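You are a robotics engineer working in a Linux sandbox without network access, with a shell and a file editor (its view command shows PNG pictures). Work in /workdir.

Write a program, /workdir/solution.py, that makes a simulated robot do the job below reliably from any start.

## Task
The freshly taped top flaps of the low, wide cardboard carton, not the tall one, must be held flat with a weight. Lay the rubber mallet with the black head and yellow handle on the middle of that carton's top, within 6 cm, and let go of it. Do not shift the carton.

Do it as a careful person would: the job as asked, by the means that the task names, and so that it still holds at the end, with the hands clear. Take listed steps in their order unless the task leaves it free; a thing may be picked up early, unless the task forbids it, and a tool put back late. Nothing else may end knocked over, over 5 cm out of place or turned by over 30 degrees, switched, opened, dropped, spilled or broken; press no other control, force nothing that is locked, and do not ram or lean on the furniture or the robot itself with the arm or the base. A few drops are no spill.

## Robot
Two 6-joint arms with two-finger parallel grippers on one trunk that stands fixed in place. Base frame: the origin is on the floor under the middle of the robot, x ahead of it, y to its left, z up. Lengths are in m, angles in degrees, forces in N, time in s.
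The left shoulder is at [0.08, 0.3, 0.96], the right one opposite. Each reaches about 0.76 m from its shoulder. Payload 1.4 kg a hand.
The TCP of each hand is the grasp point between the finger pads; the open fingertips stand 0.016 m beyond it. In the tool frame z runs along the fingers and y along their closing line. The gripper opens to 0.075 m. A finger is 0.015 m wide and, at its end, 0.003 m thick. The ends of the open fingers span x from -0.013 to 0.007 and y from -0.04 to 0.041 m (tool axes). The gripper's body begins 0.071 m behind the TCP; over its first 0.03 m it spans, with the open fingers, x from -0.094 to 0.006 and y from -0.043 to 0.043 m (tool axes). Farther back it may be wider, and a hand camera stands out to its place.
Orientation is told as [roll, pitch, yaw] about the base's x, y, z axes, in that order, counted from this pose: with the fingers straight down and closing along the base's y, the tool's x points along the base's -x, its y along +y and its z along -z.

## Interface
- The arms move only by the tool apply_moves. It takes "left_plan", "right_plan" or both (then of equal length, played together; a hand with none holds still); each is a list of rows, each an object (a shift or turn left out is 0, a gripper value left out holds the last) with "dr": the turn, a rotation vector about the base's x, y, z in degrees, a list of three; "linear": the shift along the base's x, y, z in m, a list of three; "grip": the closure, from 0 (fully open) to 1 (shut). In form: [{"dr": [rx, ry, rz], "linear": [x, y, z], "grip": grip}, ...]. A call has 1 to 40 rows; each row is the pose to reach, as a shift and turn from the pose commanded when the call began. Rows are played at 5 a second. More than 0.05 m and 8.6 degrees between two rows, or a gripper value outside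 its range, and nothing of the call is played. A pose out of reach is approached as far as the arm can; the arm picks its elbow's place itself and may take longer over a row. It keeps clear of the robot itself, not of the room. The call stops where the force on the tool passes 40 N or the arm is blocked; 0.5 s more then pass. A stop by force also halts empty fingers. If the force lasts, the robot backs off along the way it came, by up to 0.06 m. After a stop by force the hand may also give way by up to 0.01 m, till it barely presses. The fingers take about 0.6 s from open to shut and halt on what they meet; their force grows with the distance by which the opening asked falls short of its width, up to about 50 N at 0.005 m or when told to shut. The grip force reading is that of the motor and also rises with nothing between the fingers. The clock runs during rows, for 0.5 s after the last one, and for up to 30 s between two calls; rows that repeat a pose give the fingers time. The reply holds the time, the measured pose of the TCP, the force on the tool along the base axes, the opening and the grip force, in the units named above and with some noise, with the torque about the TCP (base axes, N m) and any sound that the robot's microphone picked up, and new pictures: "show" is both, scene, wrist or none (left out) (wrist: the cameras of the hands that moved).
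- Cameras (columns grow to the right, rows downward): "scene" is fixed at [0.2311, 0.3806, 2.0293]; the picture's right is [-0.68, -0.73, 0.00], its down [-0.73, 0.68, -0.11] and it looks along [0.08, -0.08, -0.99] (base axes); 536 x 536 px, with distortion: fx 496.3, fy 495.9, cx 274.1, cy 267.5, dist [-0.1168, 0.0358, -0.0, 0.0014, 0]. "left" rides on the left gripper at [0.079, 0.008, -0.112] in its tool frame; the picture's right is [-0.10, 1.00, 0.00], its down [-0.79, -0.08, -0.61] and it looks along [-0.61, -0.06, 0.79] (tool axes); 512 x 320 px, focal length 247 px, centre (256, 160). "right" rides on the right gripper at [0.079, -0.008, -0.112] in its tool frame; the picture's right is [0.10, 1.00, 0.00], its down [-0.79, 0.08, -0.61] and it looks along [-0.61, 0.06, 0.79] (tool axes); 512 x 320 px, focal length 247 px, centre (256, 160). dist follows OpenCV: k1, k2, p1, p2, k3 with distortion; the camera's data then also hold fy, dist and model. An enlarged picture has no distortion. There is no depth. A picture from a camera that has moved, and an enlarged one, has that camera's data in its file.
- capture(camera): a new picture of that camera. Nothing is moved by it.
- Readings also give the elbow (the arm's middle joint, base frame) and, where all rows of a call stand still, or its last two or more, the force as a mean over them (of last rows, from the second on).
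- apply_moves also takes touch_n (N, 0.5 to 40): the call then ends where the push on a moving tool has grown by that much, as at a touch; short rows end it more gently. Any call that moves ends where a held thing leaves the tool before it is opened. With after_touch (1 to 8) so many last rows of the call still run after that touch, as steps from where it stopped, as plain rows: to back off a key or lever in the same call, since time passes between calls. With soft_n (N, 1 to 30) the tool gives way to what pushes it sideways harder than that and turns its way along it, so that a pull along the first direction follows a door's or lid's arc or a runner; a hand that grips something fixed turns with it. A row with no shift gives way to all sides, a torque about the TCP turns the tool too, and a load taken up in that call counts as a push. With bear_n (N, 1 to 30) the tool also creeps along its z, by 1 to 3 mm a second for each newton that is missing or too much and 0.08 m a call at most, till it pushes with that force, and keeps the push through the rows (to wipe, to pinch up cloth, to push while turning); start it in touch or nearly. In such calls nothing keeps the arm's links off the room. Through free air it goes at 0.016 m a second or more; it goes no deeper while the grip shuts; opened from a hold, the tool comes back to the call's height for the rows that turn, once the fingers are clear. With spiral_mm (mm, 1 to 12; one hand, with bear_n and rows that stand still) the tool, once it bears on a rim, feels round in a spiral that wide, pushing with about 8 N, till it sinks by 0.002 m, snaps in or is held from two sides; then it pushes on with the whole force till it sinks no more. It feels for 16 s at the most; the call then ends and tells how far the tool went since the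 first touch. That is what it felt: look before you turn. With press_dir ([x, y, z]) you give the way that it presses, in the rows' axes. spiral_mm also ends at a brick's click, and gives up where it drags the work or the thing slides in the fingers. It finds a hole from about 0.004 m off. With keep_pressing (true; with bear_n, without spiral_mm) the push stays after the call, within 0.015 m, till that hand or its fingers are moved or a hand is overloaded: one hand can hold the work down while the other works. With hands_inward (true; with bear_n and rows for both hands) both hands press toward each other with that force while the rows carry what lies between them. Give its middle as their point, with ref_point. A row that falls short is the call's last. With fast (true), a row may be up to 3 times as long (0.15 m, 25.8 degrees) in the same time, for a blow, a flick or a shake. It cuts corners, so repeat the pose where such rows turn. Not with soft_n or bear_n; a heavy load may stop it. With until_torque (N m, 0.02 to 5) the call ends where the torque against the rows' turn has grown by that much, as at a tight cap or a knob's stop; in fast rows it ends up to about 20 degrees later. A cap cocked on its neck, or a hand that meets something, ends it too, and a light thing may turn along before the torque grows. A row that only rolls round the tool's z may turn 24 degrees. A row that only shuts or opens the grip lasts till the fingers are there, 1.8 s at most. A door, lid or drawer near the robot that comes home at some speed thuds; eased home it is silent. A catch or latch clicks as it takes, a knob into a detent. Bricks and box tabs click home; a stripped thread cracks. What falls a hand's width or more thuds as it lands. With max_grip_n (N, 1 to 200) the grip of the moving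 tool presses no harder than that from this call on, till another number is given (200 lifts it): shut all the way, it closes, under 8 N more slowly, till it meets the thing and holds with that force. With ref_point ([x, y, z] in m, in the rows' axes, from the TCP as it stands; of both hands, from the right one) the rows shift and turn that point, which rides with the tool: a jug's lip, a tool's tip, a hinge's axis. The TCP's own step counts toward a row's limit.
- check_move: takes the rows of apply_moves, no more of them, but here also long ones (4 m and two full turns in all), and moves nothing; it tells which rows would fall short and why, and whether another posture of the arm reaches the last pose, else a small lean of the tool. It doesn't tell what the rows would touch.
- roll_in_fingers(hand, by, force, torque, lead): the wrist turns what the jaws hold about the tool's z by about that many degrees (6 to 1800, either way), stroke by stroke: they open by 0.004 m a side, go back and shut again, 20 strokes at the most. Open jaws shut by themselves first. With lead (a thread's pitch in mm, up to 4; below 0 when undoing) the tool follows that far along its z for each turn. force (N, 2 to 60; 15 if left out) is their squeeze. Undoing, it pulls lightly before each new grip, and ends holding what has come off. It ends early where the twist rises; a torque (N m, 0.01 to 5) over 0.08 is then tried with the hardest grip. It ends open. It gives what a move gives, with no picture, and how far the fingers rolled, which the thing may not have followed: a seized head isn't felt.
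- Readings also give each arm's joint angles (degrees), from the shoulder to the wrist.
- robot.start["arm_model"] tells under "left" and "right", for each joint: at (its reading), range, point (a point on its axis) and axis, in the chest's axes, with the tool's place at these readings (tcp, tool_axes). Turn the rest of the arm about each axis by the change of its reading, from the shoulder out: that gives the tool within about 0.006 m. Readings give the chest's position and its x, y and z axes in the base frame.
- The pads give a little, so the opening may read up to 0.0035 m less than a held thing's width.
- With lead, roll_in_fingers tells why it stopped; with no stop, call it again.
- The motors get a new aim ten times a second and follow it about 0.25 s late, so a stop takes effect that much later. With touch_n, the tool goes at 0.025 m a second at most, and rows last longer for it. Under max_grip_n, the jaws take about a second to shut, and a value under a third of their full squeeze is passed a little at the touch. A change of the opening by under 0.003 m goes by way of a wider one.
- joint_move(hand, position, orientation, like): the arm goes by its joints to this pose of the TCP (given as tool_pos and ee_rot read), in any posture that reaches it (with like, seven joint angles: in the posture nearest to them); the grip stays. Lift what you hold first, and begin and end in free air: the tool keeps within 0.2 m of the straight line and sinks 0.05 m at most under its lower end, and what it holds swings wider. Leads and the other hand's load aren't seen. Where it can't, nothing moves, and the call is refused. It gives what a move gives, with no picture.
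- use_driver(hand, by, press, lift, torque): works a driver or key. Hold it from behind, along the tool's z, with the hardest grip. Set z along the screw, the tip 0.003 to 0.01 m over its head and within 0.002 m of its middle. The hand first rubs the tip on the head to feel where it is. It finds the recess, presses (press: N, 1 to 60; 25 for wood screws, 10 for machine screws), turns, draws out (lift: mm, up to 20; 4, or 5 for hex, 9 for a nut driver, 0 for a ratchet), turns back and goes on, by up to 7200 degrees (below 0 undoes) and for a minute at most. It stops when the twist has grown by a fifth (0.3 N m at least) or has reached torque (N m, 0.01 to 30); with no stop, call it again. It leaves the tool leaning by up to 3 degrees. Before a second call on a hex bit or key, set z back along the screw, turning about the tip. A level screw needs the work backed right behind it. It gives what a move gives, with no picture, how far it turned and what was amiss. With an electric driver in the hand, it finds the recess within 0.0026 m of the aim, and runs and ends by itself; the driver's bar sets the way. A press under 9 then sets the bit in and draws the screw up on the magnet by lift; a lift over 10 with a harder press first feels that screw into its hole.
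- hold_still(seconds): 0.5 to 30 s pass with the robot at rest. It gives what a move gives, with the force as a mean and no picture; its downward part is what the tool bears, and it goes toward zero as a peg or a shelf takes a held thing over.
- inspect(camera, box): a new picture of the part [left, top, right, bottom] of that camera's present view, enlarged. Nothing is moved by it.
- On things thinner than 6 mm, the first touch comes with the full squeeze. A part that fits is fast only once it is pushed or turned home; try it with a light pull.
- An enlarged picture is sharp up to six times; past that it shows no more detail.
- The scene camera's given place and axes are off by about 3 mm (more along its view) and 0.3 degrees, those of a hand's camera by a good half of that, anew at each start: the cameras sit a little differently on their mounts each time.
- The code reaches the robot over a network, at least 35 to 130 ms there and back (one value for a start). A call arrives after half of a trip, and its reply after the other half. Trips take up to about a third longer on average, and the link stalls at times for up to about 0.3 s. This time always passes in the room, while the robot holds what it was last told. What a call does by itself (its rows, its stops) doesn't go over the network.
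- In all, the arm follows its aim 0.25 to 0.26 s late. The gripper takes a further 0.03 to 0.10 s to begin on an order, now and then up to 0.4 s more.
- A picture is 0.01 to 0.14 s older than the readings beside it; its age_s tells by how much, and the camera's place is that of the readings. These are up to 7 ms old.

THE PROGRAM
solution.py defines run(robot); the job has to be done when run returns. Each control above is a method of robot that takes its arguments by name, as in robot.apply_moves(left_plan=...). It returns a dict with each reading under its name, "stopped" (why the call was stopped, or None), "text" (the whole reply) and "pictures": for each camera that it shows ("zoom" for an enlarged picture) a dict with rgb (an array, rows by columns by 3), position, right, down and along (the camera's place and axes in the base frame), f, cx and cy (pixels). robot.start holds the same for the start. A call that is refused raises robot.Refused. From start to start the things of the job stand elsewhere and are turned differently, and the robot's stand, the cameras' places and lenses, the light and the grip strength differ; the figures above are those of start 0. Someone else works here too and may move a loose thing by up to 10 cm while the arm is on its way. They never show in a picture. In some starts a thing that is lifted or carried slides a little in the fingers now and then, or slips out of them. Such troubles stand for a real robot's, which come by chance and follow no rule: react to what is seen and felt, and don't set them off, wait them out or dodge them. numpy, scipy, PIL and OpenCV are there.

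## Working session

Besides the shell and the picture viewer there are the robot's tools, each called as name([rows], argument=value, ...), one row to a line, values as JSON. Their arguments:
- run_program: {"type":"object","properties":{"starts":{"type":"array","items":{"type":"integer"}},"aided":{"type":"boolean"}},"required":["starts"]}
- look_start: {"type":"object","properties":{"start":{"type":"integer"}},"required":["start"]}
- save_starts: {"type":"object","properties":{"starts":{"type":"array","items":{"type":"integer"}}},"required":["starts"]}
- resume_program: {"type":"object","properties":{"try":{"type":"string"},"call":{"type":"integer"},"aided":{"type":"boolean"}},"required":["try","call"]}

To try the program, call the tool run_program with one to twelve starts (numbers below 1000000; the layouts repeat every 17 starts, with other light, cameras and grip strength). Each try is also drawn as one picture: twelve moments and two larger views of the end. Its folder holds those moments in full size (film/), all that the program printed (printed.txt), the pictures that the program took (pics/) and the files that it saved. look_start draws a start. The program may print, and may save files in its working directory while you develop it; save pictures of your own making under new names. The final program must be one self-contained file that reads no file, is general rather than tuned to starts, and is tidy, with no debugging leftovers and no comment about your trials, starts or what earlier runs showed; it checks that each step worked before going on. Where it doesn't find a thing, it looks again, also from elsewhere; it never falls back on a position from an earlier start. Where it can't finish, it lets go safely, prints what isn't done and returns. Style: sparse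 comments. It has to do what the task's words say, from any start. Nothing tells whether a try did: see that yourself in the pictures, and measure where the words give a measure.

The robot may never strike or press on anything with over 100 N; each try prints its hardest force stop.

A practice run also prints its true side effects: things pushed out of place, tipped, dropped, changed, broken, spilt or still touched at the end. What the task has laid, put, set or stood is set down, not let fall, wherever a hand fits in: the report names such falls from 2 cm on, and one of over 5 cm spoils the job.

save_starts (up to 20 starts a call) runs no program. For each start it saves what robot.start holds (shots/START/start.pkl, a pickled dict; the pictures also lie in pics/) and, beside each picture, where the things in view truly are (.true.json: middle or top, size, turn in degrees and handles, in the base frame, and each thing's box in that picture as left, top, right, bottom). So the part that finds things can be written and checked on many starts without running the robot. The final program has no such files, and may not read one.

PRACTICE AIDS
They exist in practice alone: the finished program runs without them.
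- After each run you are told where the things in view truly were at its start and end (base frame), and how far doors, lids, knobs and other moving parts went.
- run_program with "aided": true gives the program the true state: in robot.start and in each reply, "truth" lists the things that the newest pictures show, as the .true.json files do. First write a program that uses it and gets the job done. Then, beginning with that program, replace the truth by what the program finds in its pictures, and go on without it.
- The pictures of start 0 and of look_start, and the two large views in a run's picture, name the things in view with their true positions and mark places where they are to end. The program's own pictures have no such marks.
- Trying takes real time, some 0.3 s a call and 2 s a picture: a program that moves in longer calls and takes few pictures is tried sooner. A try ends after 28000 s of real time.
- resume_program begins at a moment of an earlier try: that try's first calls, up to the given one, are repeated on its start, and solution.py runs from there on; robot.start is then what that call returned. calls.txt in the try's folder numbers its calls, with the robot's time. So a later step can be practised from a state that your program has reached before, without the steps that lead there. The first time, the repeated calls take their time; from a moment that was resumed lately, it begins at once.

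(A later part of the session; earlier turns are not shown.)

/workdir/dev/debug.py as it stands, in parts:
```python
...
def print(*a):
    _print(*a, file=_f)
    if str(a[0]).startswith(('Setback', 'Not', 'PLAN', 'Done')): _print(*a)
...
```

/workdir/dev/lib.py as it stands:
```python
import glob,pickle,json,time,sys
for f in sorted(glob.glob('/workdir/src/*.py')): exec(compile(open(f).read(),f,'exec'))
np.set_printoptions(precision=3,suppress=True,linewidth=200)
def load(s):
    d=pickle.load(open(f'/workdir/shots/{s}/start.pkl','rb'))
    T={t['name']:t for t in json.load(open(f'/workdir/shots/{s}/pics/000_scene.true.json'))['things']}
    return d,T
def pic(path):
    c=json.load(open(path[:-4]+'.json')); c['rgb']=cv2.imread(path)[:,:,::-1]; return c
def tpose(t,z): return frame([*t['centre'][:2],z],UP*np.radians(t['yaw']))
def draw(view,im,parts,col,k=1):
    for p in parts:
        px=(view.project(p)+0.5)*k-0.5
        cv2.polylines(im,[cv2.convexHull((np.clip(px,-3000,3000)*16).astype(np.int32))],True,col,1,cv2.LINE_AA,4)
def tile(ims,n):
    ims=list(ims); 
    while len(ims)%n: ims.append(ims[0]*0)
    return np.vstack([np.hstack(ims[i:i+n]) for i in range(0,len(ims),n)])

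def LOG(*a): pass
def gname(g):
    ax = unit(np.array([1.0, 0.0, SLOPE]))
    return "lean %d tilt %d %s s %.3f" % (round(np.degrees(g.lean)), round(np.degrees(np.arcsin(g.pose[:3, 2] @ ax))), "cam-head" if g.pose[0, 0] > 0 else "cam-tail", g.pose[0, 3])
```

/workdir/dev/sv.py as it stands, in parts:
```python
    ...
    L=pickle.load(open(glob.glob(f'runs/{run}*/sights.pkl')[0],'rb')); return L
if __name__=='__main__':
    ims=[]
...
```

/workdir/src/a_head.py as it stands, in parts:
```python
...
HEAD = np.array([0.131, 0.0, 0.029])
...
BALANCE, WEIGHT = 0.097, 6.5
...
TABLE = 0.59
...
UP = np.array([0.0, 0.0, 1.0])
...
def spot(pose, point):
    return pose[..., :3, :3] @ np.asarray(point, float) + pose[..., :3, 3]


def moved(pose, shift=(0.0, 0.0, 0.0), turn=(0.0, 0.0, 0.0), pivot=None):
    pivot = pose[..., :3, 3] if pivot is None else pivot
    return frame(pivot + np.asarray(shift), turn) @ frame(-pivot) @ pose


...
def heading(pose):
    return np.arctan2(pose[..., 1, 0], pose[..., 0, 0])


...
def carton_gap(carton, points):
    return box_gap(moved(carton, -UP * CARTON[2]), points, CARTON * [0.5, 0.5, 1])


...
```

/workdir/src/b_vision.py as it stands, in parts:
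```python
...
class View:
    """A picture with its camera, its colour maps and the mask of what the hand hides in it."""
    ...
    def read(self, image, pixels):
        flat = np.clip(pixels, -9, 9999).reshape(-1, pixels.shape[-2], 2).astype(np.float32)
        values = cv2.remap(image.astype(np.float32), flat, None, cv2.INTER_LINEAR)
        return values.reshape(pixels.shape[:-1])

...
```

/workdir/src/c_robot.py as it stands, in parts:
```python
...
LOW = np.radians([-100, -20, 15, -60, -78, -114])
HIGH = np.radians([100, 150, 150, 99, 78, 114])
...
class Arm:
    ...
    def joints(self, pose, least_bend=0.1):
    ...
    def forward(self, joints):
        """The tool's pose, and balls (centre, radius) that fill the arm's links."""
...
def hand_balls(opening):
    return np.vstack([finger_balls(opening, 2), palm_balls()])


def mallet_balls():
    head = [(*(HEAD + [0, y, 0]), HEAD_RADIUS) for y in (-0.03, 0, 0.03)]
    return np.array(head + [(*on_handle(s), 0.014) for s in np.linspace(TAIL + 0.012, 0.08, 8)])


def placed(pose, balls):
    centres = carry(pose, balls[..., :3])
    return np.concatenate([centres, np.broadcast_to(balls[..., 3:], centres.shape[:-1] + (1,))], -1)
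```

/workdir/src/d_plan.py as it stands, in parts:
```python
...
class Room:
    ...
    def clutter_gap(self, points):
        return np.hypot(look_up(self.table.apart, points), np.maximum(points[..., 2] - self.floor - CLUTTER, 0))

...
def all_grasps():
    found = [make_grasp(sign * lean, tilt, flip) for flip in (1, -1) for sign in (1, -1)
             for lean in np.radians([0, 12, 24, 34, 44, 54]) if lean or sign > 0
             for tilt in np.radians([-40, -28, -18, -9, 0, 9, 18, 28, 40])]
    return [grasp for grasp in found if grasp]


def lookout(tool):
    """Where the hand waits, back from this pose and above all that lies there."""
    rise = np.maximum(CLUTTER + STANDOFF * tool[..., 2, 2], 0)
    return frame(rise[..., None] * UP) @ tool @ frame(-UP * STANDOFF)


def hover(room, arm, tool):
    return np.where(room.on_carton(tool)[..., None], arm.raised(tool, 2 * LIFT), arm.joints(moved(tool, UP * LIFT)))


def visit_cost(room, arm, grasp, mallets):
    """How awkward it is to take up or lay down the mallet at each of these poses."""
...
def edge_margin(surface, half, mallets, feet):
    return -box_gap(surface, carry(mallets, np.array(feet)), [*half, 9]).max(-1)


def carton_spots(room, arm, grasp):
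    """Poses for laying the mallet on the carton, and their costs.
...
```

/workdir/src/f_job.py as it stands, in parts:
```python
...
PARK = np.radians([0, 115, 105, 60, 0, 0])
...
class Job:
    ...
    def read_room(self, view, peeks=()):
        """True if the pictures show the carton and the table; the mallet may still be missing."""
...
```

View /workdir/runs/026_start108/film.png

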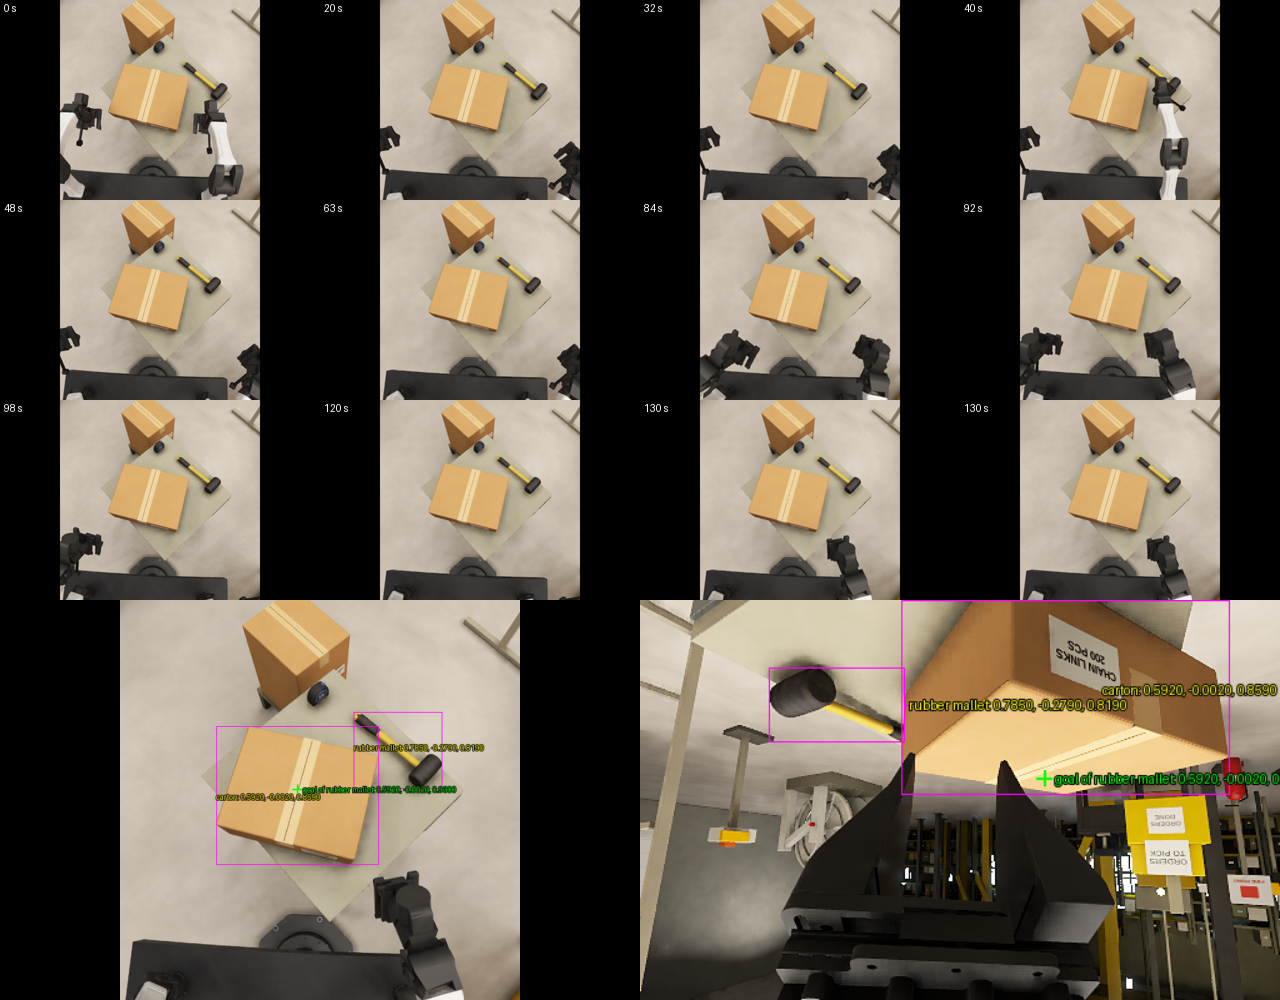

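View /workdir/runs/026_start111/film.png

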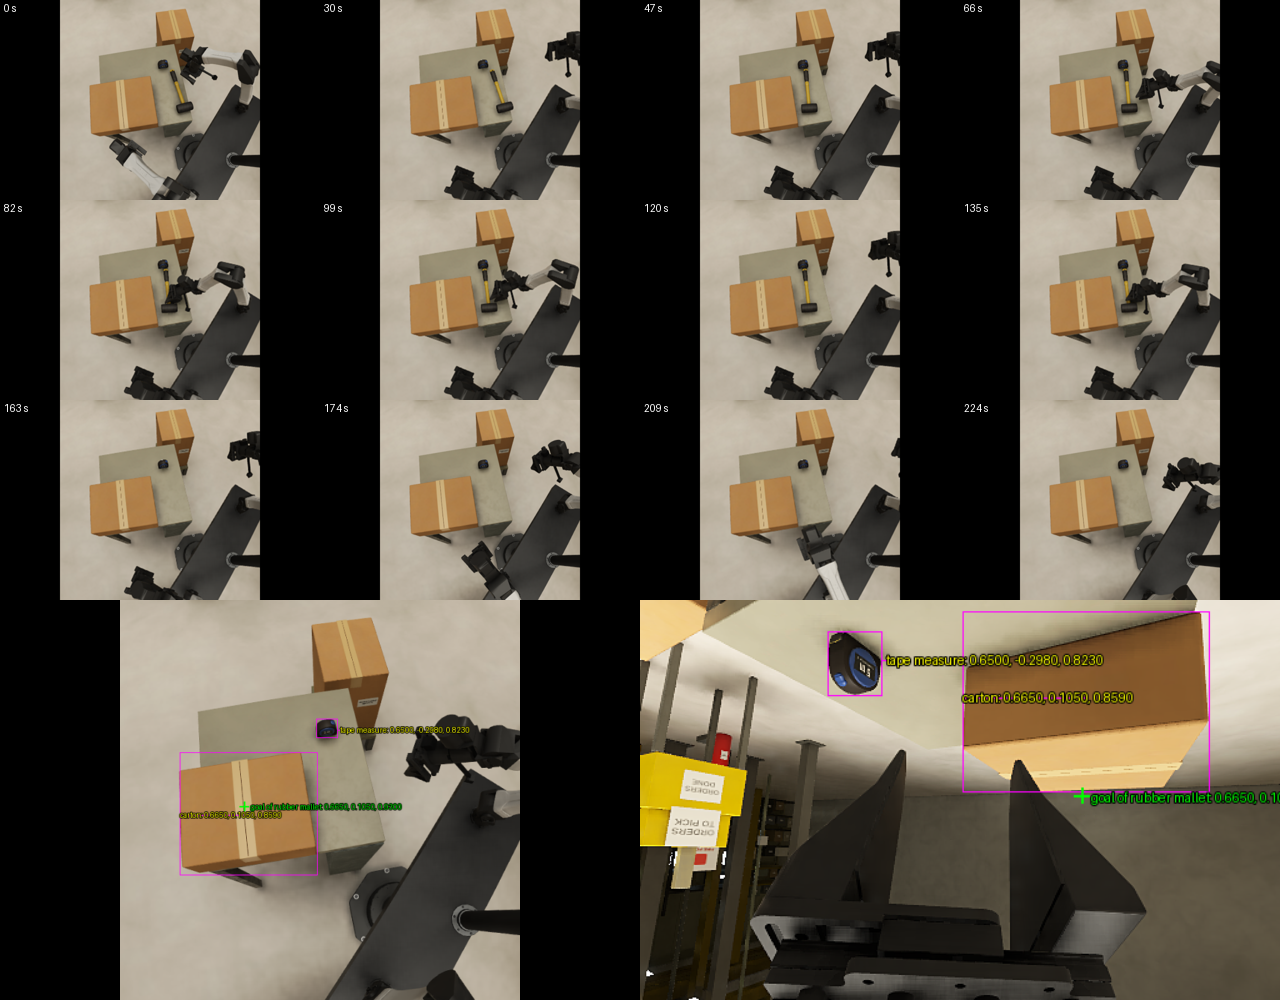

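```bash
cd /workdir && ls runs/026_start111/pics runs/026_start108/pics; cat runs/026_start111/calls.txt | tr '\n' ';'; ls dev; cat dev/t16.py | head -40
```

```text
runs/026_start108/pics:
000_left.json
000_left.png
000_right.json
000_right.png
000_scene.json
000_scene.png
004_scene.json
004_scene.png
009_right.json
009_right.png
010_scene.json
010_scene.png
013_scene.json
013_scene.png
017_scene.json
017_scene.png
020_left.json
020_left.png
024_right.json
024_right.png
027_scene.json
027_scene.png
030_left.json
030_left.png
034_right.json
034_right.png
037_scene.json
037_scene.png

runs/026_start111/pics:
000_left.json
000_left.png
000_right.json
000_right.png
000_scene.json
000_scene.png
004_scene.json
004_scene.png
009_left.json
009_left.png
012_scene.json
012_scene.png
017_right.json
017_right.png
018_scene.json
018_scene.png
022_right.json
022_right.png
025_right.json
025_right.png
030_right.json
030_right.png
050_scene.json
050_scene.png
055_right.json
055_right.png
056_scene.json
056_scene.png
058_right.json
058_right.png
060_right.json
060_right.png
065_right.json
065_right.png
079_scene.json
079_scene.png
083_scene.json
083_scene.png
085_left.json
085_left.png
089_right.json
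089_right.png
091_scene.json
091_scene.png
094_left.json
094_left.png
098_right.json
098_right.png
100_scene.json
100_scene.png
1 14.5 s apply_moves;2 18.9 s apply_moves;3 19.1 s capture;4 30.1 s apply_moves;5 38.3 s apply_moves;6 38.4 s capture;7 46.8 s apply_moves;8 46.9 s capture;9 58.7 s apply_moves;10 65.2 s apply_moves;11 65.3 s capture;12 65.5 s capture;13 67.8 s apply_moves;14 68.9 s apply_moves;15 69.9 s apply_moves;16 70.0 s capture;17 71.8 s apply_moves;18 71.8 s capture;19 73.8 s apply_moves;20 75.6 s apply_moves;21 77.0 s apply_moves;22 77.1 s capture;23 78.5 s apply_moves;24 82.1 s apply_moves;25 83.3 s apply_moves;26 84.5 s apply_moves;27 87.3 s apply_moves;28 89.9 s apply_moves;29 92.0 s apply_moves;30 93.6 s apply_moves;31 94.4 s apply_moves;32 95.6 s apply_moves;33 97.4 s apply_moves;34 98.8 s apply_moves;35 100.4 s apply_moves;36 107.4 s apply_moves;37 107.5 s capture;38 120.1 s apply_moves;39 126.7 s apply_moves;40 126.8 s capture;41 127.1 s capture;42 129.4 s apply_moves;43 129.6 s capture;44 131.1 s apply_moves;45 131.2 s capture;46 133.2 s apply_moves;47 135.1 s apply_moves;48 136.5 s apply_moves;49 136.6 s capture;50 137.9 s apply_moves;51 140.3 s apply_moves;52 141.6 s apply_moves;53 144.3 s apply_moves;54 150.7 s apply_moves;55 152.1 s apply_moves;56 154.1 s apply_moves;57 155.5 s apply_moves;58 157.1 s apply_moves;59 162.6 s apply_moves;60 162.7 s capture;61 170.3 s apply_moves;62 173.5 s apply_moves;63 173.6 s capture;64 181.1 s apply_moves;65 181.2 s capture;66 186.0 s apply_moves;67 189.3 s apply_moves;68 189.4 s capture;69 194.8 s apply_moves;70 194.8 s capture;71 208.9 s apply_moves;72 209.0 s capture;73 215.1 s apply_moves;74 220.6 s apply_moves;75 220.7 s capture;76 223.9 s apply_moves;77 224.0 s capture;base.py
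build.sh
debug.py
depth.py
err.py
exp1.py
exp_blind.py
exp_lean.py
exp_peek.py
gaps.py
jl.py
kin.py
lg.sh
lib.py
rep.py
show.sh
slips.py
sub.py
sv.py
t1.py
t10.py
t11.py
t12.py
t13.py
t14.py
t15.py
t16.py
t2.py
t3.py
t4.py
t5.py
t6.py
t7.py
t8.py
t9.py
vis0.py
exec(open('dev/lib.py').read())
from multiprocessing import Pool
import os
G=all_grasps()
def one(s):
    room,arms=pickle.load(open(f'/tmp/room{s}.pkl','rb')); m=room.mallet
    f=f'/tmp/plan{s}.pkl'
    if not os.path.exists(f) or 'new' in sys.argv:
        p=choose(room,arms,G,[]); pickle.dump((arms.index(p.arm),p.grasp,p.goal),open(f,'wb'))
    k,g,goal=pickle.load(open(f,'rb')); a=arms[k]
    t0=time.process_time()
    w=route(room,a,hover(room,a,m@g.pose),hover(room,a,goal@g.pose),.02,np.linalg.inv(g.pose))
    if w is None: return s,'NO WAY'
    tool=a.forward(w)[0]; mal=tool@np.linalg.inv(g.pose); com=spot(mal,on_handle(BALANCE))
    side=mal[:,:3,1]; land=com+.07*side*(side*tool[:,:3,2]).sum(-1,keepdims=True)
    h=com[:,2]-room.floor-.029; e=-room.void(land); b=placed(mal,mallet_balls())
    at=[int(e[np.argmax(h>x)]*100) if h.max()>x else -99 for x in(.02,.04,.055,.08,.12,.17)]
    return s,a.side,gname(g)[:26],'edge at h 2,4,5.5,8,12,17:',at,'carton gap %.3f floor %.3f top %.2f tilt %d len %.2f'%((carton_gap(room.carton,b[...,:3])-b[...,3]).min(),(b[...,2]-b[...,3]).min()-room.floor,h.max(),np.degrees(np.arccos(mal[:,2,2].min())),np.linalg.norm(np.diff(com,axis=0),axis=1).sum()),'%.1fs'%(time.process_time()-t0)
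with Pool(2) as p:
    for r in p.imap(one,range(17)): print(*r)
```

```bash
cd /workdir && cat dev/lib.py; cp solution.py /tmp/final_v1.py; cat > solution.py <<'E'
def run(robot):
    s = robot.start
    print({k: s[k] for k in ("time", "right_tool_pos", "right_ee_rot", "right_finger_gap", "right_contact_force", "stopped")})
    print(s["text"][-600:])
    for k in range(5):
        r = robot.capture(camera="scene")
        print(r["time"], [(t["centre"], t["yaw"], t["tilt"]) for t in r["truth"] if "mallet" in t["name"]])
    robot.capture(camera="right")
E
```

```text
import glob,pickle,json,time,sys
for f in sorted(glob.glob('/workdir/src/*.py')): exec(compile(open(f).read(),f,'exec'))
np.set_printoptions(precision=3,suppress=True,linewidth=200)
def load(s):
    d=pickle.load(open(f'/workdir/shots/{s}/start.pkl','rb'))
    T={t['name']:t for t in json.load(open(f'/workdir/shots/{s}/pics/000_scene.true.json'))['things']}
    return d,T
def pic(path):
    c=json.load(open(path[:-4]+'.json')); c['rgb']=cv2.imread(path)[:,:,::-1]; return c
def tpose(t,z): return frame([*t['centre'][:2],z],UP*np.radians(t['yaw']))
def draw(view,im,parts,col,k=1):
    for p in parts:
        px=(view.project(p)+0.5)*k-0.5
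        cv2.polylines(im,[cv2.convexHull((np.clip(px,-3000,3000)*16).astype(np.int32))],True,col,1,cv2.LINE_AA,4)
def tile(ims,n):
    ims=list(ims); 
    while len(ims)%n: ims.append(ims[0]*0)
    return np.vstack([np.hstack(ims[i:i+n]) for i in range(0,len(ims),n)])

def LOG(*a): pass
def gname(g):
    ax = unit(np.array([1.0, 0.0, SLOPE]))
    return "lean %d tilt %d %s s %.3f" % (round(np.degrees(g.lean)), round(np.degrees(np.arcsin(g.pose[:3, 2] @ ax))), "cam-head" if g.pose[0, 0] > 0 else "cam-tail", g.pose[0, 3])
```

resume_program(try="026_start111", call=54, aided=true)

```text
start 111: the program crashed; ended at 150 s after 1 calls; force stops 0; side effects: mallet on the floor; mallet is still touched; picture: runs/027_start111/film.png
truly, at the start (base frame, m): rubber mallet middle [0.457, -0.202, 0.819], turned 140.0 degrees; carton middle [0.665, 0.105, 0.859], turned 44.0 degrees; tape measure middle [0.65, -0.297, 0.823], turned -135.0 degrees
truly, at the end (base frame, m): carton middle [0.665, 0.105, 0.859], turned 44.0 degrees; tape measure middle [0.652, -0.301, 0.823], turned -141.0 degrees
{'time': 150.1, 'right_tool_pos': [0.5239, -0.0872, 1.0211], 'right_ee_rot': [60.7, -8.0, -53.5], 'right_finger_gap': 0.0, 'right_contact_force': [4.6, 1.6, 2.6], 'stopped': 'stopped in row 16 (right hand): the held thing left the tool; the commanded pose is now the measured one'}
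.2828, 1.196]
right_tool_pos: [0.5239, -0.0872, 1.0211]
right_ee_rot: [60.7, -8.0, -53.5]
right_contact_force: [4.6, 1.6, 2.6]
right_wrist_torque: [0.02, 0.09, 0.01]
right_finger_gap: 0.0
right_gripper_force: 45.7
right_joint angles: [15.4, 12.0, 0.0, 108.7, -0.6, 75.4, 72.6]
right_elbow: [0.131, -0.2827, 1.2175]
right joints allow a turn about the tool's z of: [40.0, -190.0]
chest position: [0.0001, 0.0001, 0.9598]
chest axes: [[1.0, 0.0, 0.0], [0.0, 1.0, 0.0], [0.0, 0.0, 1.0]]
heard: thud
stopped in row 16 (right hand): the held thing left the tool; the commanded pose is now the measured one
Traceback (most recent call last):
  File "solution.py", line 7, in run
    print(r["time"], [(t["centre"], t["yaw"], t["tilt"]) for t in r["truth"] if "mallet" in t["name"]])
          ~^^^^^^^^
KeyError: 'time'
```

resume_program(try="026_start111", call=53, aided=true)

```text
start 111: the program crashed; ended at 144 s after 1 calls; force stops 0; side effects: mallet is still touched; picture: runs/028_start111/film.png
truly, at the start (base frame, m): rubber mallet middle [0.457, -0.202, 0.819], turned 140.0 degrees; carton middle [0.665, 0.105, 0.859], turned 44.0 degrees; tape measure middle [0.65, -0.297, 0.823], turned -135.0 degrees
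truly, at the end (base frame, m): rubber mallet middle [0.52, -0.158, 0.849], turned 130.0 degrees; carton middle [0.665, 0.105, 0.859], turned 44.0 degrees; tape measure middle [0.65, -0.297, 0.823], turned -135.0 degrees
{'time': 143.7, 'right_tool_pos': [0.4748, -0.0981, 0.8343], 'right_ee_rot': [46.9, -4.9, -59.4], 'right_finger_gap': 0.0204, 'right_contact_force': [1.4, 0.4, -7.0], 'stopped': None}
ipper_force: 0.0
left_joint angles: [-10.2, -25.7, 0.0, 120.0, 45.3, 90.5, -0.4]
left_elbow: [-0.0322, 0.2828, 1.196]
right_tool_pos: [0.4748, -0.0981, 0.8343]
right_ee_rot: [46.9, -4.9, -59.4]
right_contact_force: [1.4, 0.4, -7.0]
right_wrist_torque: [0.02, -0.05, 0.04]
right_finger_gap: 0.0204
right_gripper_force: 59.7
right_joint angles: [18.7, 25.5, 0.0, 129.4, -21.8, 84.7, 78.3]
right_elbow: [0.186, -0.2597, 1.1975]
right joints allow a turn about the tool's z of: [30.0, -200.0]
chest position: [0.0002, 0.0001, 0.9598]
chest axes: [[1.0, 0.0, -0.0001], [0.0, 1.0, 0.0], [0.0001, 0.0, 1.0]]
Traceback (most recent call last):
  File "solution.py", line 7, in run
    print(r["time"], [(t["centre"], t["yaw"], t["tilt"]) for t in r["truth"] if "mallet" in t["name"]])
          ~^^^^^^^^
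KeyError: 'time'
```

```bash
cd /workdir && cp /tmp/final_v1.py solution.py; cat dev/slips.py; python3 dev/slips.py 014 015 016 017 018 019 021 022 023 024 025 2>&1 | cut -c1-230
```

```text
import re,glob,sys,numpy as np
from scipy.spatial.transform import Rotation as R
np.set_printoptions(precision=2,suppress=True)
def arr(s): return np.array(s.replace(',',' ').split(),float)
for f in sorted(sum([glob.glob(f'runs/{a}*/log.txt') for a in sys.argv[1:]],[])):
    L=open(f).read().split('\n'); plan=None
    for i,l in enumerate(L):
        if l.startswith('PLAN') and 'lean' in l: plan=' '.join(l.split()[1:7]); i0=i
        if l.startswith('Setback') and ('left the tool' in l or 'do not hold' in l):
            mv=[k for k in range(i0,i) if ' gap ' in L[k]]
            T=[k for k in range(i) if 'T rub' in L[k]]
            held=[k for k in mv if .012<float(re.search(r'gap (\S+)',L[k]).group(1))<.028 and float(re.search(r' G (\S+)',L[k]).group(1))>30]
            if not held or not T: continue
            h=held[-1]; t0=[k for k in T if k<=h+1][-1]
            end=next((k for k in range(i,len(L)) if 'capture scene' in L[k]),len(L)-2)
            t1=[k for k in range(end+2) if 'T rub' in L[k]][-1]
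            P=lambda k:(arr(re.search(r'-> \[(.*?)\]',L[k]).group(1))/1000,R.from_euler('xyz',arr(re.search(r'-> \[.*?\] \[(.*?)\]',L[k]).group(1)),degrees=True).as_matrix()@np.diag([-1,1,-1]))
            (p0,R0),(p1,R1)=P(h),P(mv[-1])
            def com(k):
                c=arr(re.search(r'\[(.*?)\]',L[k]).group(1)); y=np.radians(float(re.search(r'yaw (\S+)',L[k]).group(1))); return c+.097*np.array([np.cos(y),np.sin(y),0])
            c=p1+R1@R0.T@(com(t0)-p0); d=com(t1)-c
            z=R1[:,2]; u=z[:2]/np.linalg.norm(z[:2])
            print(f[5:16],plan.ljust(36),'lift' if len(held)==1 else 'carry','tool z',z,'fall %.2f along %.2f across %.2f'%(-d[2],d[:2]@u,np.cross(u,d[:2])),'G',[re.search(r' G (\S+)',L[k]).group(1) for k in mv if k>=h],re.findall(r'row (\d+)',l),re.search(r' n(\d+)',L[mv[-1]]).group(1))
/workdir/dev/slips.py:23: DeprecationWarning: Arrays of 2-dimensional vectors are deprecated. Use arrays of 3-dimensional vectors instead. (deprecated in NumPy 2.0)
  print(f[5:16],plan.ljust(36),'lift' if len(held)==1 else 'carry','tool z',z,'fall %.2f along %.2f across %.2f'%(-d[2],d[:2]@u,np.cross(u,d[:2])),'G',[re.search(r' G (\S+)',L[k]).group(1) for k in mv if k>=h],re.findall(r'row (\d
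014_start0/ left lean 0 tilt 28 cam-tail         lift tool z [ 0.6  -0.1  -0.79] fall 0.08 along -0.02 across 0.00 G ['49.9', '33.7'] ['14'] 14
014_start13 right lean -54 tilt -9 cam-head      carry tool z [ 0.69  0.56 -0.45] fall -0.00 along -0.00 across 0.00 G ['51.7', '4.9'] ['3'] 5
016_start16 right lean -44 tilt -9 cam-head      lift tool z [ 0.56  0.43 -0.71] fall 0.08 along 0.10 across 0.01 G ['56.7', '0.1'] [] 14
016_start16 left lean -54 tilt -9 cam-head       carry tool z [ 0.83 -0.03 -0.56] fall 0.94 along -0.03 across -0.88 G ['57.0', '43.3', '43.6'] ['2'] 14
016_start27 left lean -12 tilt -9 cam-head       lift tool z [ 0.11  0.22 -0.97] fall 0.07 along 0.01 across -0.00 G ['60.0', '45.7'] ['13'] 13
017_start16 right lean -54 tilt -18 cam-head     lift tool z [ 0.77  0.4  -0.5 ] fall 0.10 along 0.10 across 0.03 G ['57.4', '44.0', '43.7'] ['1'] 9
017_start32 right lean 12 tilt 28 cam-tail       lift tool z [ 0.64  0.15 -0.76] fall 0.10 along -0.01 across 0.02 G ['54.3', '37.8', '38.0'] ['1'] 11
017_start32 right lean 12 tilt 28 cam-tail       lift tool z [ 0.6   0.15 -0.78] fall 0.09 along -0.02 across -0.00 G ['53.8', '40.7', '40.5'] ['1'] 11
017_start32 right lean 0 tilt 28 cam-tail        lift tool z [ 0.58 -0.04 -0.82] fall 0.07 along -0.01 across -0.01 G ['53.9', '26.5'] [] 12
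017_start32 right lean 0 tilt 28 cam-tail        lift tool z [ 0.54 -0.06 -0.84] fall 0.06 along -0.01 across -0.00 G ['53.9', '42.1'] ['11'] 11
018_start41 right lean 34 tilt 28 cam-head       lift tool z [ 0.83  0.01 -0.56] fall 0.09 along -0.01 across 0.00 G ['53.7', '41.9'] ['16'] 16
018_start41 right lean 24 tilt 28 cam-tail       lift tool z [ 0.7  -0.1  -0.71] fall 0.09 along -0.04 across -0.01 G ['54.4', '0.1', '38.8'] ['4'] 8
018_start49 left lean -54 tilt -18 cam-head      carry tool z [ 0.81 -0.32 -0.49] fall 0.14 along -0.03 across -0.01 G ['54.0', '41.1'] ['9'] 9
019_start16 left lean -54 tilt -9 cam-head       carry tool z [ 0.88 -0.18 -0.44] fall 0.23 along -0.01 across -0.10 G ['56.8', '38.3'] ['11'] 11
019_start42 right lean 54 tilt 0 cam-head        carry tool z [ 0.63  0.67 -0.39] fall 0.19 along -0.02 across 0.03 G ['57.6', '44.8'] ['8'] 14
019_start49 right lean 0 tilt 28 cam-tail        lift tool z [ 0.69 -0.04 -0.72] fall 0.09 along -0.02 across -0.00 G ['53.9', '30.5'] ['15'] 15
019_start51 left lean 0 tilt 28 cam-tail         carry tool z [ 0.66 -0.02 -0.75] fall 0.18 along -0.03 across 0.02 G ['50.4', '38.6'] ['9'] 9
021_start5/ left lean 44 tilt 0 cam-head         lift tool z [ 0.47 -0.68 -0.55] fall 0.06 along -0.00 across 0.03 G ['57.2', '0.0'] [] 15
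022_start6/ right lean 44 tilt -9 cam-head       lift tool z [ 0.64 -0.38 -0.67] fall 0.89 along 0.80 across -0.30 G ['50.4', '38.5'] ['16'] 16
023_start32 right lean -12 tilt 28 cam-tail      lift tool z [ 0.49 -0.24 -0.84] fall 0.04 along -0.00 across -0.00 G ['53.9', '0.1'] [] 12
023_start32 left lean -54 tilt -9 cam-head       carry tool z [ 0.8  -0.42 -0.42] fall 0.21 along 0.03 across -0.05 G ['53.9', '41.5'] ['9'] 13
023_start32 left lean -54 tilt -18 cam-head      carry tool z [ 0.81 -0.15 -0.57] fall 0.15 along 0.05 across -0.08 G ['53.8', '38.0', '37.7'] ['2'] 18
023_start42 left lean 24 tilt 28 cam-tail        lift tool z [ 0.66 -0.18 -0.73] fall 0.06 along -0.02 across 0.01 G ['58.0', '44.5'] ['11'] 11
024_start33 right lean -54 tilt -18 cam-head     carry tool z [ 0.89  0.33 -0.32] fall 0.18 along -0.03 across -0.01 G ['57.9', '43.7'] ['15'] 17
```

```bash
cd /workdir && cat > dev/t17.py <<'E'
exec(open('dev/lib.py').read())
d,T=load(6)
class R: start=d
job=Job(R)
v=View(pic('runs/026_start108/pics/013_scene.png'))
for a in job.arms:
    p=a.forward(PARK+np.radians([35*a.outward,0,0,0,0,0]))[0]
    job.link.state[a.side+'_tool_pos']=p[:3,3]
print(job.read_room(v)); room=job.room
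print(room.carton[:3,3],room.mallet[:3,3],np.degrees(heading(room.mallet)))
pickle.dump((room.carton,room.table,room.mallet),open('/tmp/r108.pkl','wb'))
arm=job.arms[1]
for g in job.grasps:
    tool=room.mallet@g.pose
    J=np.stack([arm.joints(tool),arm.joints(lookout(tool)),hover(room,arm,tool)])
    m=np.degrees(np.minimum(J-LOW,HIGH-J))
    if m.min()>-14:
        t,links=arm.forward(J[:2]); balls=np.concatenate([placed(t,hand_balls(g.opening)),links],-2)
        print(gname(g),np.degrees(J[0]).round(),'margin',m.min(1).round(),m.argmin(1),'carton',(carton_gap(room.carton,balls[...,:3])-balls[...,3]).min(1),visit_cost(room,arm,g,room.mallet[None]))
E
python3 dev/t17.py
```

```text
True
[ 0.593 -0.008  0.922] [ 0.787 -0.285  0.785] -131.47369209191362
lean 0 tilt -40 cam-head s 0.069 [ -8.  10.   6.  71.  30. -50.] margin [-9. -9. -9.] [2 2 2] carton [0.046 0.084] [inf]
lean 0 tilt -28 cam-head s 0.077 [ -6.  11.   6.  80.  20. -52.] margin [-9. -9. -9.] [2 2 2] carton [0.042 0.067] [inf]
lean 0 tilt -18 cam-head s 0.083 [ -4.  11.   6.  86.  11. -52.] margin [-9. -9. -9.] [2 2 2] carton [0.042 0.056] [inf]
lean 0 tilt -9 cam-head s 0.085 [ -2.  10.   6.  91.   4. -51.] margin [-9. -9. -9.] [2 2 2] carton [0.042 0.048] [inf]
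lean 0 tilt 0 cam-head s 0.089 [ -1.  10.   6.  96.  -3. -49.] margin [-9. -9. -9.] [2 2 2] carton [0.045 0.044] [inf]
lean 0 tilt 9 cam-head s 0.087 [  1.   8.   6. 101.  -9. -47.] margin [-9. -9. -9.] [2 2 2] carton [0.037 0.039] [inf]
lean 0 tilt 18 cam-head s 0.087 [  2.   7.   6. 106. -15. -44.] margin [ -9. -13. -10.] [2 3 3] carton [0.026 0.023] [inf]
lean 12 tilt -40 cam-head s 0.063 [ -5.   9.   6.  62.  23. -52.] margin [-9. -9. -9.] [2 2 2] carton [0.033 0.068] [inf]
lean 12 tilt -28 cam-head s 0.075 [ -4.  11.   6.  71.  12. -53.] margin [-9. -9. -9.] [2 2 2] carton [0.033 0.052] [inf]
lean 12 tilt -18 cam-head s 0.081 [ -2.  11.   6.  77.   4. -52.] margin [-9. -9. -9.] [2 2 2] carton [0.033 0.04 ] [inf]
lean 12 tilt -9 cam-head s 0.085 [ -0.  10.   6.  82.  -4. -51.] margin [-9. -9. -9.] [2 2 2] carton [0.035 0.033] [inf]
lean 12 tilt 0 cam-head s 0.087 [  1.  10.   6.  87. -11. -49.] margin [-9. -9. -9.] [2 2 2] carton [0.036 0.027] [inf]
lean 12 tilt 9 cam-head s 0.087 [  2.   9.   6.  93. -17. -46.] margin [-9. -9. -9.] [2 2 2] carton [0.019 0.022] [inf]
lean 12 tilt 18 cam-head s 0.085 [  4.   7.   6.  99. -23. -42.] margin [-9. -9. -9.] [2 2 2] carton [0.006 0.011] [inf]
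lean 24 tilt -40 cam-head s 0.057 [ -3.   8.   6.  53.  16. -55.] margin [-9. 14. -9.] [2 2 2] carton [0.021 0.05 ] [inf]
lean 24 tilt -28 cam-head s 0.071 [ -2.  10.   6.  61.   5. -55.] margin [-9. -9. -9.] [2 2 2] carton [0.022 0.033] [inf]
lean 24 tilt -18 cam-head s 0.079 [  0.  10.   6.  67.  -4. -54.] margin [-9. -9. -9.] [2 2 2] carton [0.024 0.022] [inf]
lean 24 tilt -9 cam-head s 0.083 [  2.  10.   6.  72. -12. -52.] margin [-9. -9. -9.] [2 2 2] carton [0.023 0.016] [inf]
lean 24 tilt 0 cam-head s 0.087 [  3.   9.   6.  78. -19. -49.] margin [-9. -9. -9.] [2 2 2] carton [0.021 0.006] [inf]
lean 24 tilt 9 cam-head s 0.085 [  4.   8.   6.  84. -26. -45.] margin [-9. -9. -9.] [2 2 2] carton [0.    0.002] [inf]
lean 24 tilt 18 cam-head s 0.083 [  5.   7.   6.  91. -32. -40.] margin [-9. -9. -9.] [2 2 2] carton [-0.014  0.003] [inf]
lean 24 tilt 28 cam-head s 0.081 [  6.   5.   6. 100. -38. -33.] margin [-9. -9. -9.] [2 2 2] carton [-0.019 -0.021] [inf]
lean 34 tilt -28 cam-head s 0.067 [  0.   8.   6.  52.  -1. -58.] margin [-9. 24. -9.] [2 2 2] carton [0.011 0.019] [inf]
lean 34 tilt -18 cam-head s 0.077 [  2.   8.   6.  58. -10. -56.] margin [-9.  1. -9.] [2 2 2] carton [0.011 0.005] [inf]
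lean 34 tilt -9 cam-head s 0.083 [  3.   8.   6.  63. -18. -54.] margin [-9. -9. -9.] [2 2 2] carton [ 0.011 -0.001] [inf]
lean 34 tilt 0 cam-head s 0.087 [  4.   8.   6.  69. -26. -51.] margin [-9. -9. -9.] [2 2 2] carton [ 0.007 -0.013] [inf]
lean 34 tilt 9 cam-head s 0.085 [  6.   7.   6.  76. -33. -46.] margin [-9. -9. -9.] [2 2 2] carton [-0.013 -0.015] [inf]
lean 34 tilt 18 cam-head s 0.083 [  7.   6.   6.  84. -39. -40.] margin [-9. -9. -9.] [2 2 2] carton [-0.03  -0.011] [inf]
lean 34 tilt 28 cam-head s 0.081 [  8.   5.   6.  94. -45. -31.] margin [-9. -9. -9.] [2 2 2] carton [-0.033 -0.02 ] [inf]
lean 44 tilt -28 cam-head s 0.065 [  2.  16.  28.  30.  -6. -62.] margin [13. 43. 11.] [2 2 2] carton [0.003 0.01 ] [inf]
lean 44 tilt -18 cam-head s 0.075 [  4.   6.   6.  47. -16. -60.] margin [-9. 31. -9.] [2 2 2] carton [-0.002 -0.004] [inf]
lean 44 tilt -9 cam-head s 0.081 [  5.   6.   6.  53. -25. -57.] margin [-9.  8. -9.] [2 2 2] carton [-0.003 -0.016] [inf]
lean 44 tilt 0 cam-head s 0.087 [  6.   6.   6.  59. -33. -53.] margin [-9. -9. -9.] [2 2 2] carton [-0.012 -0.026] [inf]
lean 44 tilt 9 cam-head s 0.085 [  7.   5.   6.  66. -40. -48.] margin [-9. -9. -9.] [2 2 2] carton [-0.024 -0.032] [inf]
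lean 44 tilt 18 cam-head s 0.083 [  8.   5.   6.  75. -47. -41.] margin [-9. -9. -9.] [2 2 2] carton [-0.045 -0.025] [inf]
lean 54 tilt -28 cam-head s 0.065 [  3.  20.  44.  11. -11. -67.] margin [29. 48. 28.] [2 5 2] carton [-0.001  0.001] [inf]
lean 54 tilt -18 cam-head s 0.075 [  5.  16.  33.  21. -21. -65.] margin [18. 47. 17.] [2 2 2] carton [-0.006 -0.017] [inf]
lean 54 tilt -9 cam-head s 0.081 [  6.   4.   8.  39. -31. -62.] margin [-7. 32. -9.] [2 2 2] carton [-0.019 -0.028] [inf]
lean 54 tilt 0 cam-head s 0.087 [  7.   3.   6.  46. -39. -58.] margin [-9.  4. -9.] [2 2 2] carton [-0.027 -0.036] [inf]
lean 54 tilt 9 cam-head s 0.085 [  8.   3.   6.  54. -47. -52.] margin [-9. -9. -9.] [2 2 2] carton [-0.035 -0.048] [inf]
lean -12 tilt -40 cam-head s 0.063 [ -9.   9.   6.  80.  36. -48.] margin [-9. -9. -9.] [2 2 2] carton [0.051 0.093] [inf]
lean -12 tilt -28 cam-head s 0.075 [ -7.  10.   6.  89.  27. -51.] margin [-9. -9. -9.] [2 2 2] carton [0.051 0.08 ] [inf]
lean -12 tilt -18 cam-head s 0.081 [ -6.  10.   6.  95.  19. -52.] margin [-9. -9. -9.] [2 2 2] carton [0.05 0.07] [inf]
lean -12 tilt -9 cam-head s 0.085 [ -4.  10.   6. 100.  12. -52.] margin [-9. -9. -9.] [2 2 2] carton [0.05  0.063] [inf]
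lean -12 tilt 0 cam-head s 0.087 [ -3.   9.   6. 105.   5. -51.] margin [ -9. -12.  -9.] [2 3 2] carton [0.051 0.057] [inf]
lean -24 tilt -40 cam-head s 0.057 [-10.   9.   6.  89.  42. -47.] margin [-9. -9. -9.] [2 2 2] carton [0.058 0.101] [inf]
lean -24 tilt -28 cam-head s 0.071 [ -8.   9.   6.  98.  33. -52.] margin [-9. -9. -9.] [2 2 2] carton [0.059 0.091] [inf]
lean -24 tilt -18 cam-head s 0.079 [ -7.   9.   6. 104.  25. -54.] margin [ -9. -12.  -9.] [2 3 2] carton [0.058 0.083] [inf]
```

```bash
cd /workdir && ls /tmp/room*.pkl | wc -l; nproc; python3 - <<'E'
import re,glob,numpy as np
# moves by the other person: change of the true place before the first grip
for f in sorted(glob.glob('runs/0[012]*/log.txt')):
    P=[];C=[]
    for l in open(f):
        m=re.search(r' gap (\S+) G (\S+)',l)
        if m and float(m.group(2))>10: break
        if 'T rub' in l: P.append(eval(re.search(r'\[.*?\]',l).group())[:2]+[float(re.search(r'yaw (\S+)',l).group(1))])
        if 'T car' in l: C.append(eval(re.search(r'\[.*?\]',l).group())[:2]+[float(re.search(r'yaw (\S+)',l).group(1))])
    for n,Q in (('mallet',P),('carton',C)):
        if len(Q)>1:
            d=np.array(Q[-1])-Q[0]
            if np.hypot(*d[:2])>.015: print(f[5:16],n,d.round(3),'dist %.3f dir %d'%(np.hypot(*d[:2]),np.degrees(np.arctan2(d[1],d[0]))))
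E
grep -l "room{s}" dev/*.py; cat dev/t15.py | head -30
```

```text
17
2
010_start1/ mallet [  0.282  -0.061 -10.   ] dist 0.289 dir -12
010_start11 mallet [  0.216   0.155 -45.   ] dist 0.266 dir 35
010_start15 mallet [  0.281   0.143 100.   ] dist 0.315 dir 26
010_start16 mallet [ 1.53e-01 -3.00e-03  9.00e+00] dist 0.153 dir -1
010_start3/ mallet [ 2.34e-01  2.25e-01 -2.57e+02] dist 0.325 dir 43
010_start7/ mallet [  0.081   0.218 -11.   ] dist 0.233 dir 69
011_start0/ mallet [0.027 0.064 5.   ] dist 0.069 dir 67
013_start7/ mallet [-8.9e-02  6.0e-03  1.8e+01] dist 0.089 dir 176
015_start10 mallet [ 0.073 -0.027 -1.   ] dist 0.078 dir -20
015_start12 mallet [0.054 0.041 7.   ] dist 0.068 dir 37
015_start5/ mallet [0.069 0.045 3.   ] dist 0.082 dir 33
016_start18 mallet [ 0.06  -0.039  6.   ] dist 0.072 dir -33
017_start16 mallet [ 0.04  -0.046 -1.   ] dist 0.061 dir -48
017_start22 mallet [0.072 0.011 0.   ] dist 0.073 dir 8
017_start32 mallet [ 0.049 -0.012  0.   ] dist 0.050 dir -13
017_start35 mallet [ 0.051 -0.076  1.   ] dist 0.092 dir -56
017_start36 mallet [-0.029  0.058 -3.   ] dist 0.065 dir 116
018_start43 mallet [ 0.038  0.038 -2.   ] dist 0.054 dir 45
018_start47 mallet [-0.045  0.069  0.   ] dist 0.082 dir 123
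019_start49 mallet [ 0.064 -0.015  0.   ] dist 0.066 dir -13
019_start51 mallet [0.024 0.056 2.   ] dist 0.061 dir 66
019_start54 mallet [-0.052  0.083  1.   ] dist 0.098 dir 122
021_start4/ mallet [ 0.058 -0.034 -1.   ] dist 0.067 dir -30
021_start6/ mallet [-0.066 -0.016 -1.   ] dist 0.068 dir -166
022_start3/ mallet [-0.011  0.092  1.   ] dist 0.093 dir 96
023_start16 mallet [ 0.072 -0.009 -2.   ] dist 0.073 dir -7
023_start41 mallet [-0.073  0.048 -1.   ] dist 0.087 dir 146
023_start7/ mallet [-0.069  0.015 10.   ] dist 0.071 dir 167
025_start25 mallet [ 0.048 -0.044  0.   ] dist 0.065 dir -42
dev/t15.py
dev/t16.py
exec(open('dev/lib.py').read())
from multiprocessing import Pool
G=all_grasps()
def one(s):
    d,T=load(s); v=View(d['pictures']['scene']); arms=[Arm(d,h) for h in('left','right')]
    run=sorted(glob.glob(f'runs/01[4-9]_start{s}/pics/*scene.png'))
    run=[r for r in run if not r.endswith('000_scene.png')][0]
    v=View(pic(run)); c=find_carton(v,.937); m=find_mallet(v,c)
    hidden=v.paint([carry(c,carton_corners())],4)|v.paint([carry(m,mallet_parts()[0]),carry(m,mallet_balls()[3:,:3])],9)
    room=Room(c,survey_table(v,c[2,3]-CARTON[2],hidden),m,{a:PARK+[a.outward*.17,0,0,0,0,0] for a in arms})
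    pickle.dump((room,arms),open(f'/tmp/room{s}.pkl','wb'))
    p=choose(room,arms,G,[]); a,g=p.arm,p.grasp
    w=route(room,a,hover(room,a,m@g.pose),hover(room,a,p.goal@g.pose),.02,np.linalg.inv(g.pose))
    tool=a.forward(w)[0]; mal=tool@np.linalg.inv(g.pose); com=spot(mal,on_handle(BALANCE))
    side=mal[:,:3,1]; land=com+.14*side*(side*tool[:,:3,2]).sum(-1,keepdims=True)
    return s,a.side,gname(g),(-room.void(com)[::6]*100).round().astype(int),(-room.void(land)[::6]*100).round().astype(int),((com[::6,2]-room.floor-.029)*100).round().astype(int)
with Pool(2) as p:
    for r in p.imap(one,range(17)): print(*r)
```

```bash
cd /workdir && cat > dev/t18.py <<'E'
exec(open('dev/lib.py').read())
from multiprocessing import Pool
G=all_grasps()
def samples(room,n=400,seed=0):
    r=np.random.default_rng(seed); a=r.uniform(0,2*np.pi,n); d=r.uniform(.05,.10,n)
    M=moved(room.mallet,np.stack([d*np.cos(a),d*np.sin(a),0*a],1),r.normal(0,.06,n)[:,None]*UP)
    b=placed(M,mallet_balls())
    gap=(np.minimum(carton_gap(room.carton,b[...,:3]),room.clutter_gap(b[...,:3])+.012)-b[...,3]).min(1)
    edge=edge_margin(room.table.pose,[TABLE/2]*2,M,[[HEAD[0],.03,0],[HEAD[0],-.03,0],[-.1,0,0]])
    return M[(gap>.004)&(edge>.01)]
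def one(s):
    room,arms=pickle.load(open(f'/tmp/room{s}.pkl','rb')); M=samples(room)
    pairs=[(a,g) for a in arms for g in G]
    take=np.array([visit_cost(room,a,g,M)+g.cost for a,g in pairs])
    lay=np.array([carton_spots(room,*p)[1].min() for p in pairs])
    bad=np.isinf(take.min(0)); direct=np.isfinite((take+lay[:,None]).min(0))
    b=placed(M,mallet_balls()); cg=(carton_gap(room.carton,b[...,:3])-b[...,3]).min(1)
    reach=np.min([np.linalg.norm((spot(M,[BALANCE,0,0])-a.base)[:,:2],axis=1) for a in arms],0)
    pickle.dump(M[bad],open(f'/tmp/bad{s}.pkl','wb'))
    return s,len(M),'no take %d'%bad.sum(),'direct %d'%direct.sum(),'carton gaps of bad',np.percentile(cg[bad],[0,50,100]) if bad.any() else '', 'reach',np.percentile(reach[bad],[0,50,100]) if bad.any() else ''
if __name__=='__main__':
  with Pool(2) as p:
    for r in p.imap(one,range(17)): print(*r)
E
time python3 dev/t18.py
```

```text
0 108 no take 0 direct 108 carton gaps of bad  reach 
1 201 no take 0 direct 201 carton gaps of bad  reach 
2 229 no take 0 direct 229 carton gaps of bad  reach 
3 175 no take 4 direct 115 carton gaps of bad [0.008 0.011 0.013] reach [0.542 0.544 0.549]
4 142 no take 0 direct 142 carton gaps of bad  reach 
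5 82 no take 0 direct 82 carton gaps of bad  reach 
6 168 no take 75 direct 93 carton gaps of bad [0.009 0.067 0.121] reach [0.589 0.66  0.699]
7 200 no take 5 direct 195 carton gaps of bad [0.006 0.007 0.016] reach [0.604 0.611 0.628]
8 111 no take 0 direct 111 carton gaps of bad  reach 
9 110 no take 0 direct 110 carton gaps of bad  reach 
10 295 no take 0 direct 295 carton gaps of bad  reach 
11 173 no take 0 direct 125 carton gaps of bad  reach 
12 162 no take 0 direct 162 carton gaps of bad  reach 
13 183 no take 0 direct 183 carton gaps of bad  reach 
14 115 no take 0 direct 115 carton gaps of bad  reach 
15 122 no take 0 direct 62 carton gaps of bad  reach 
16 120 no take 0 direct 120 carton gaps of bad  reach 
real	0m59.373s
user	1m43.647s
sys	0m3.735s
```

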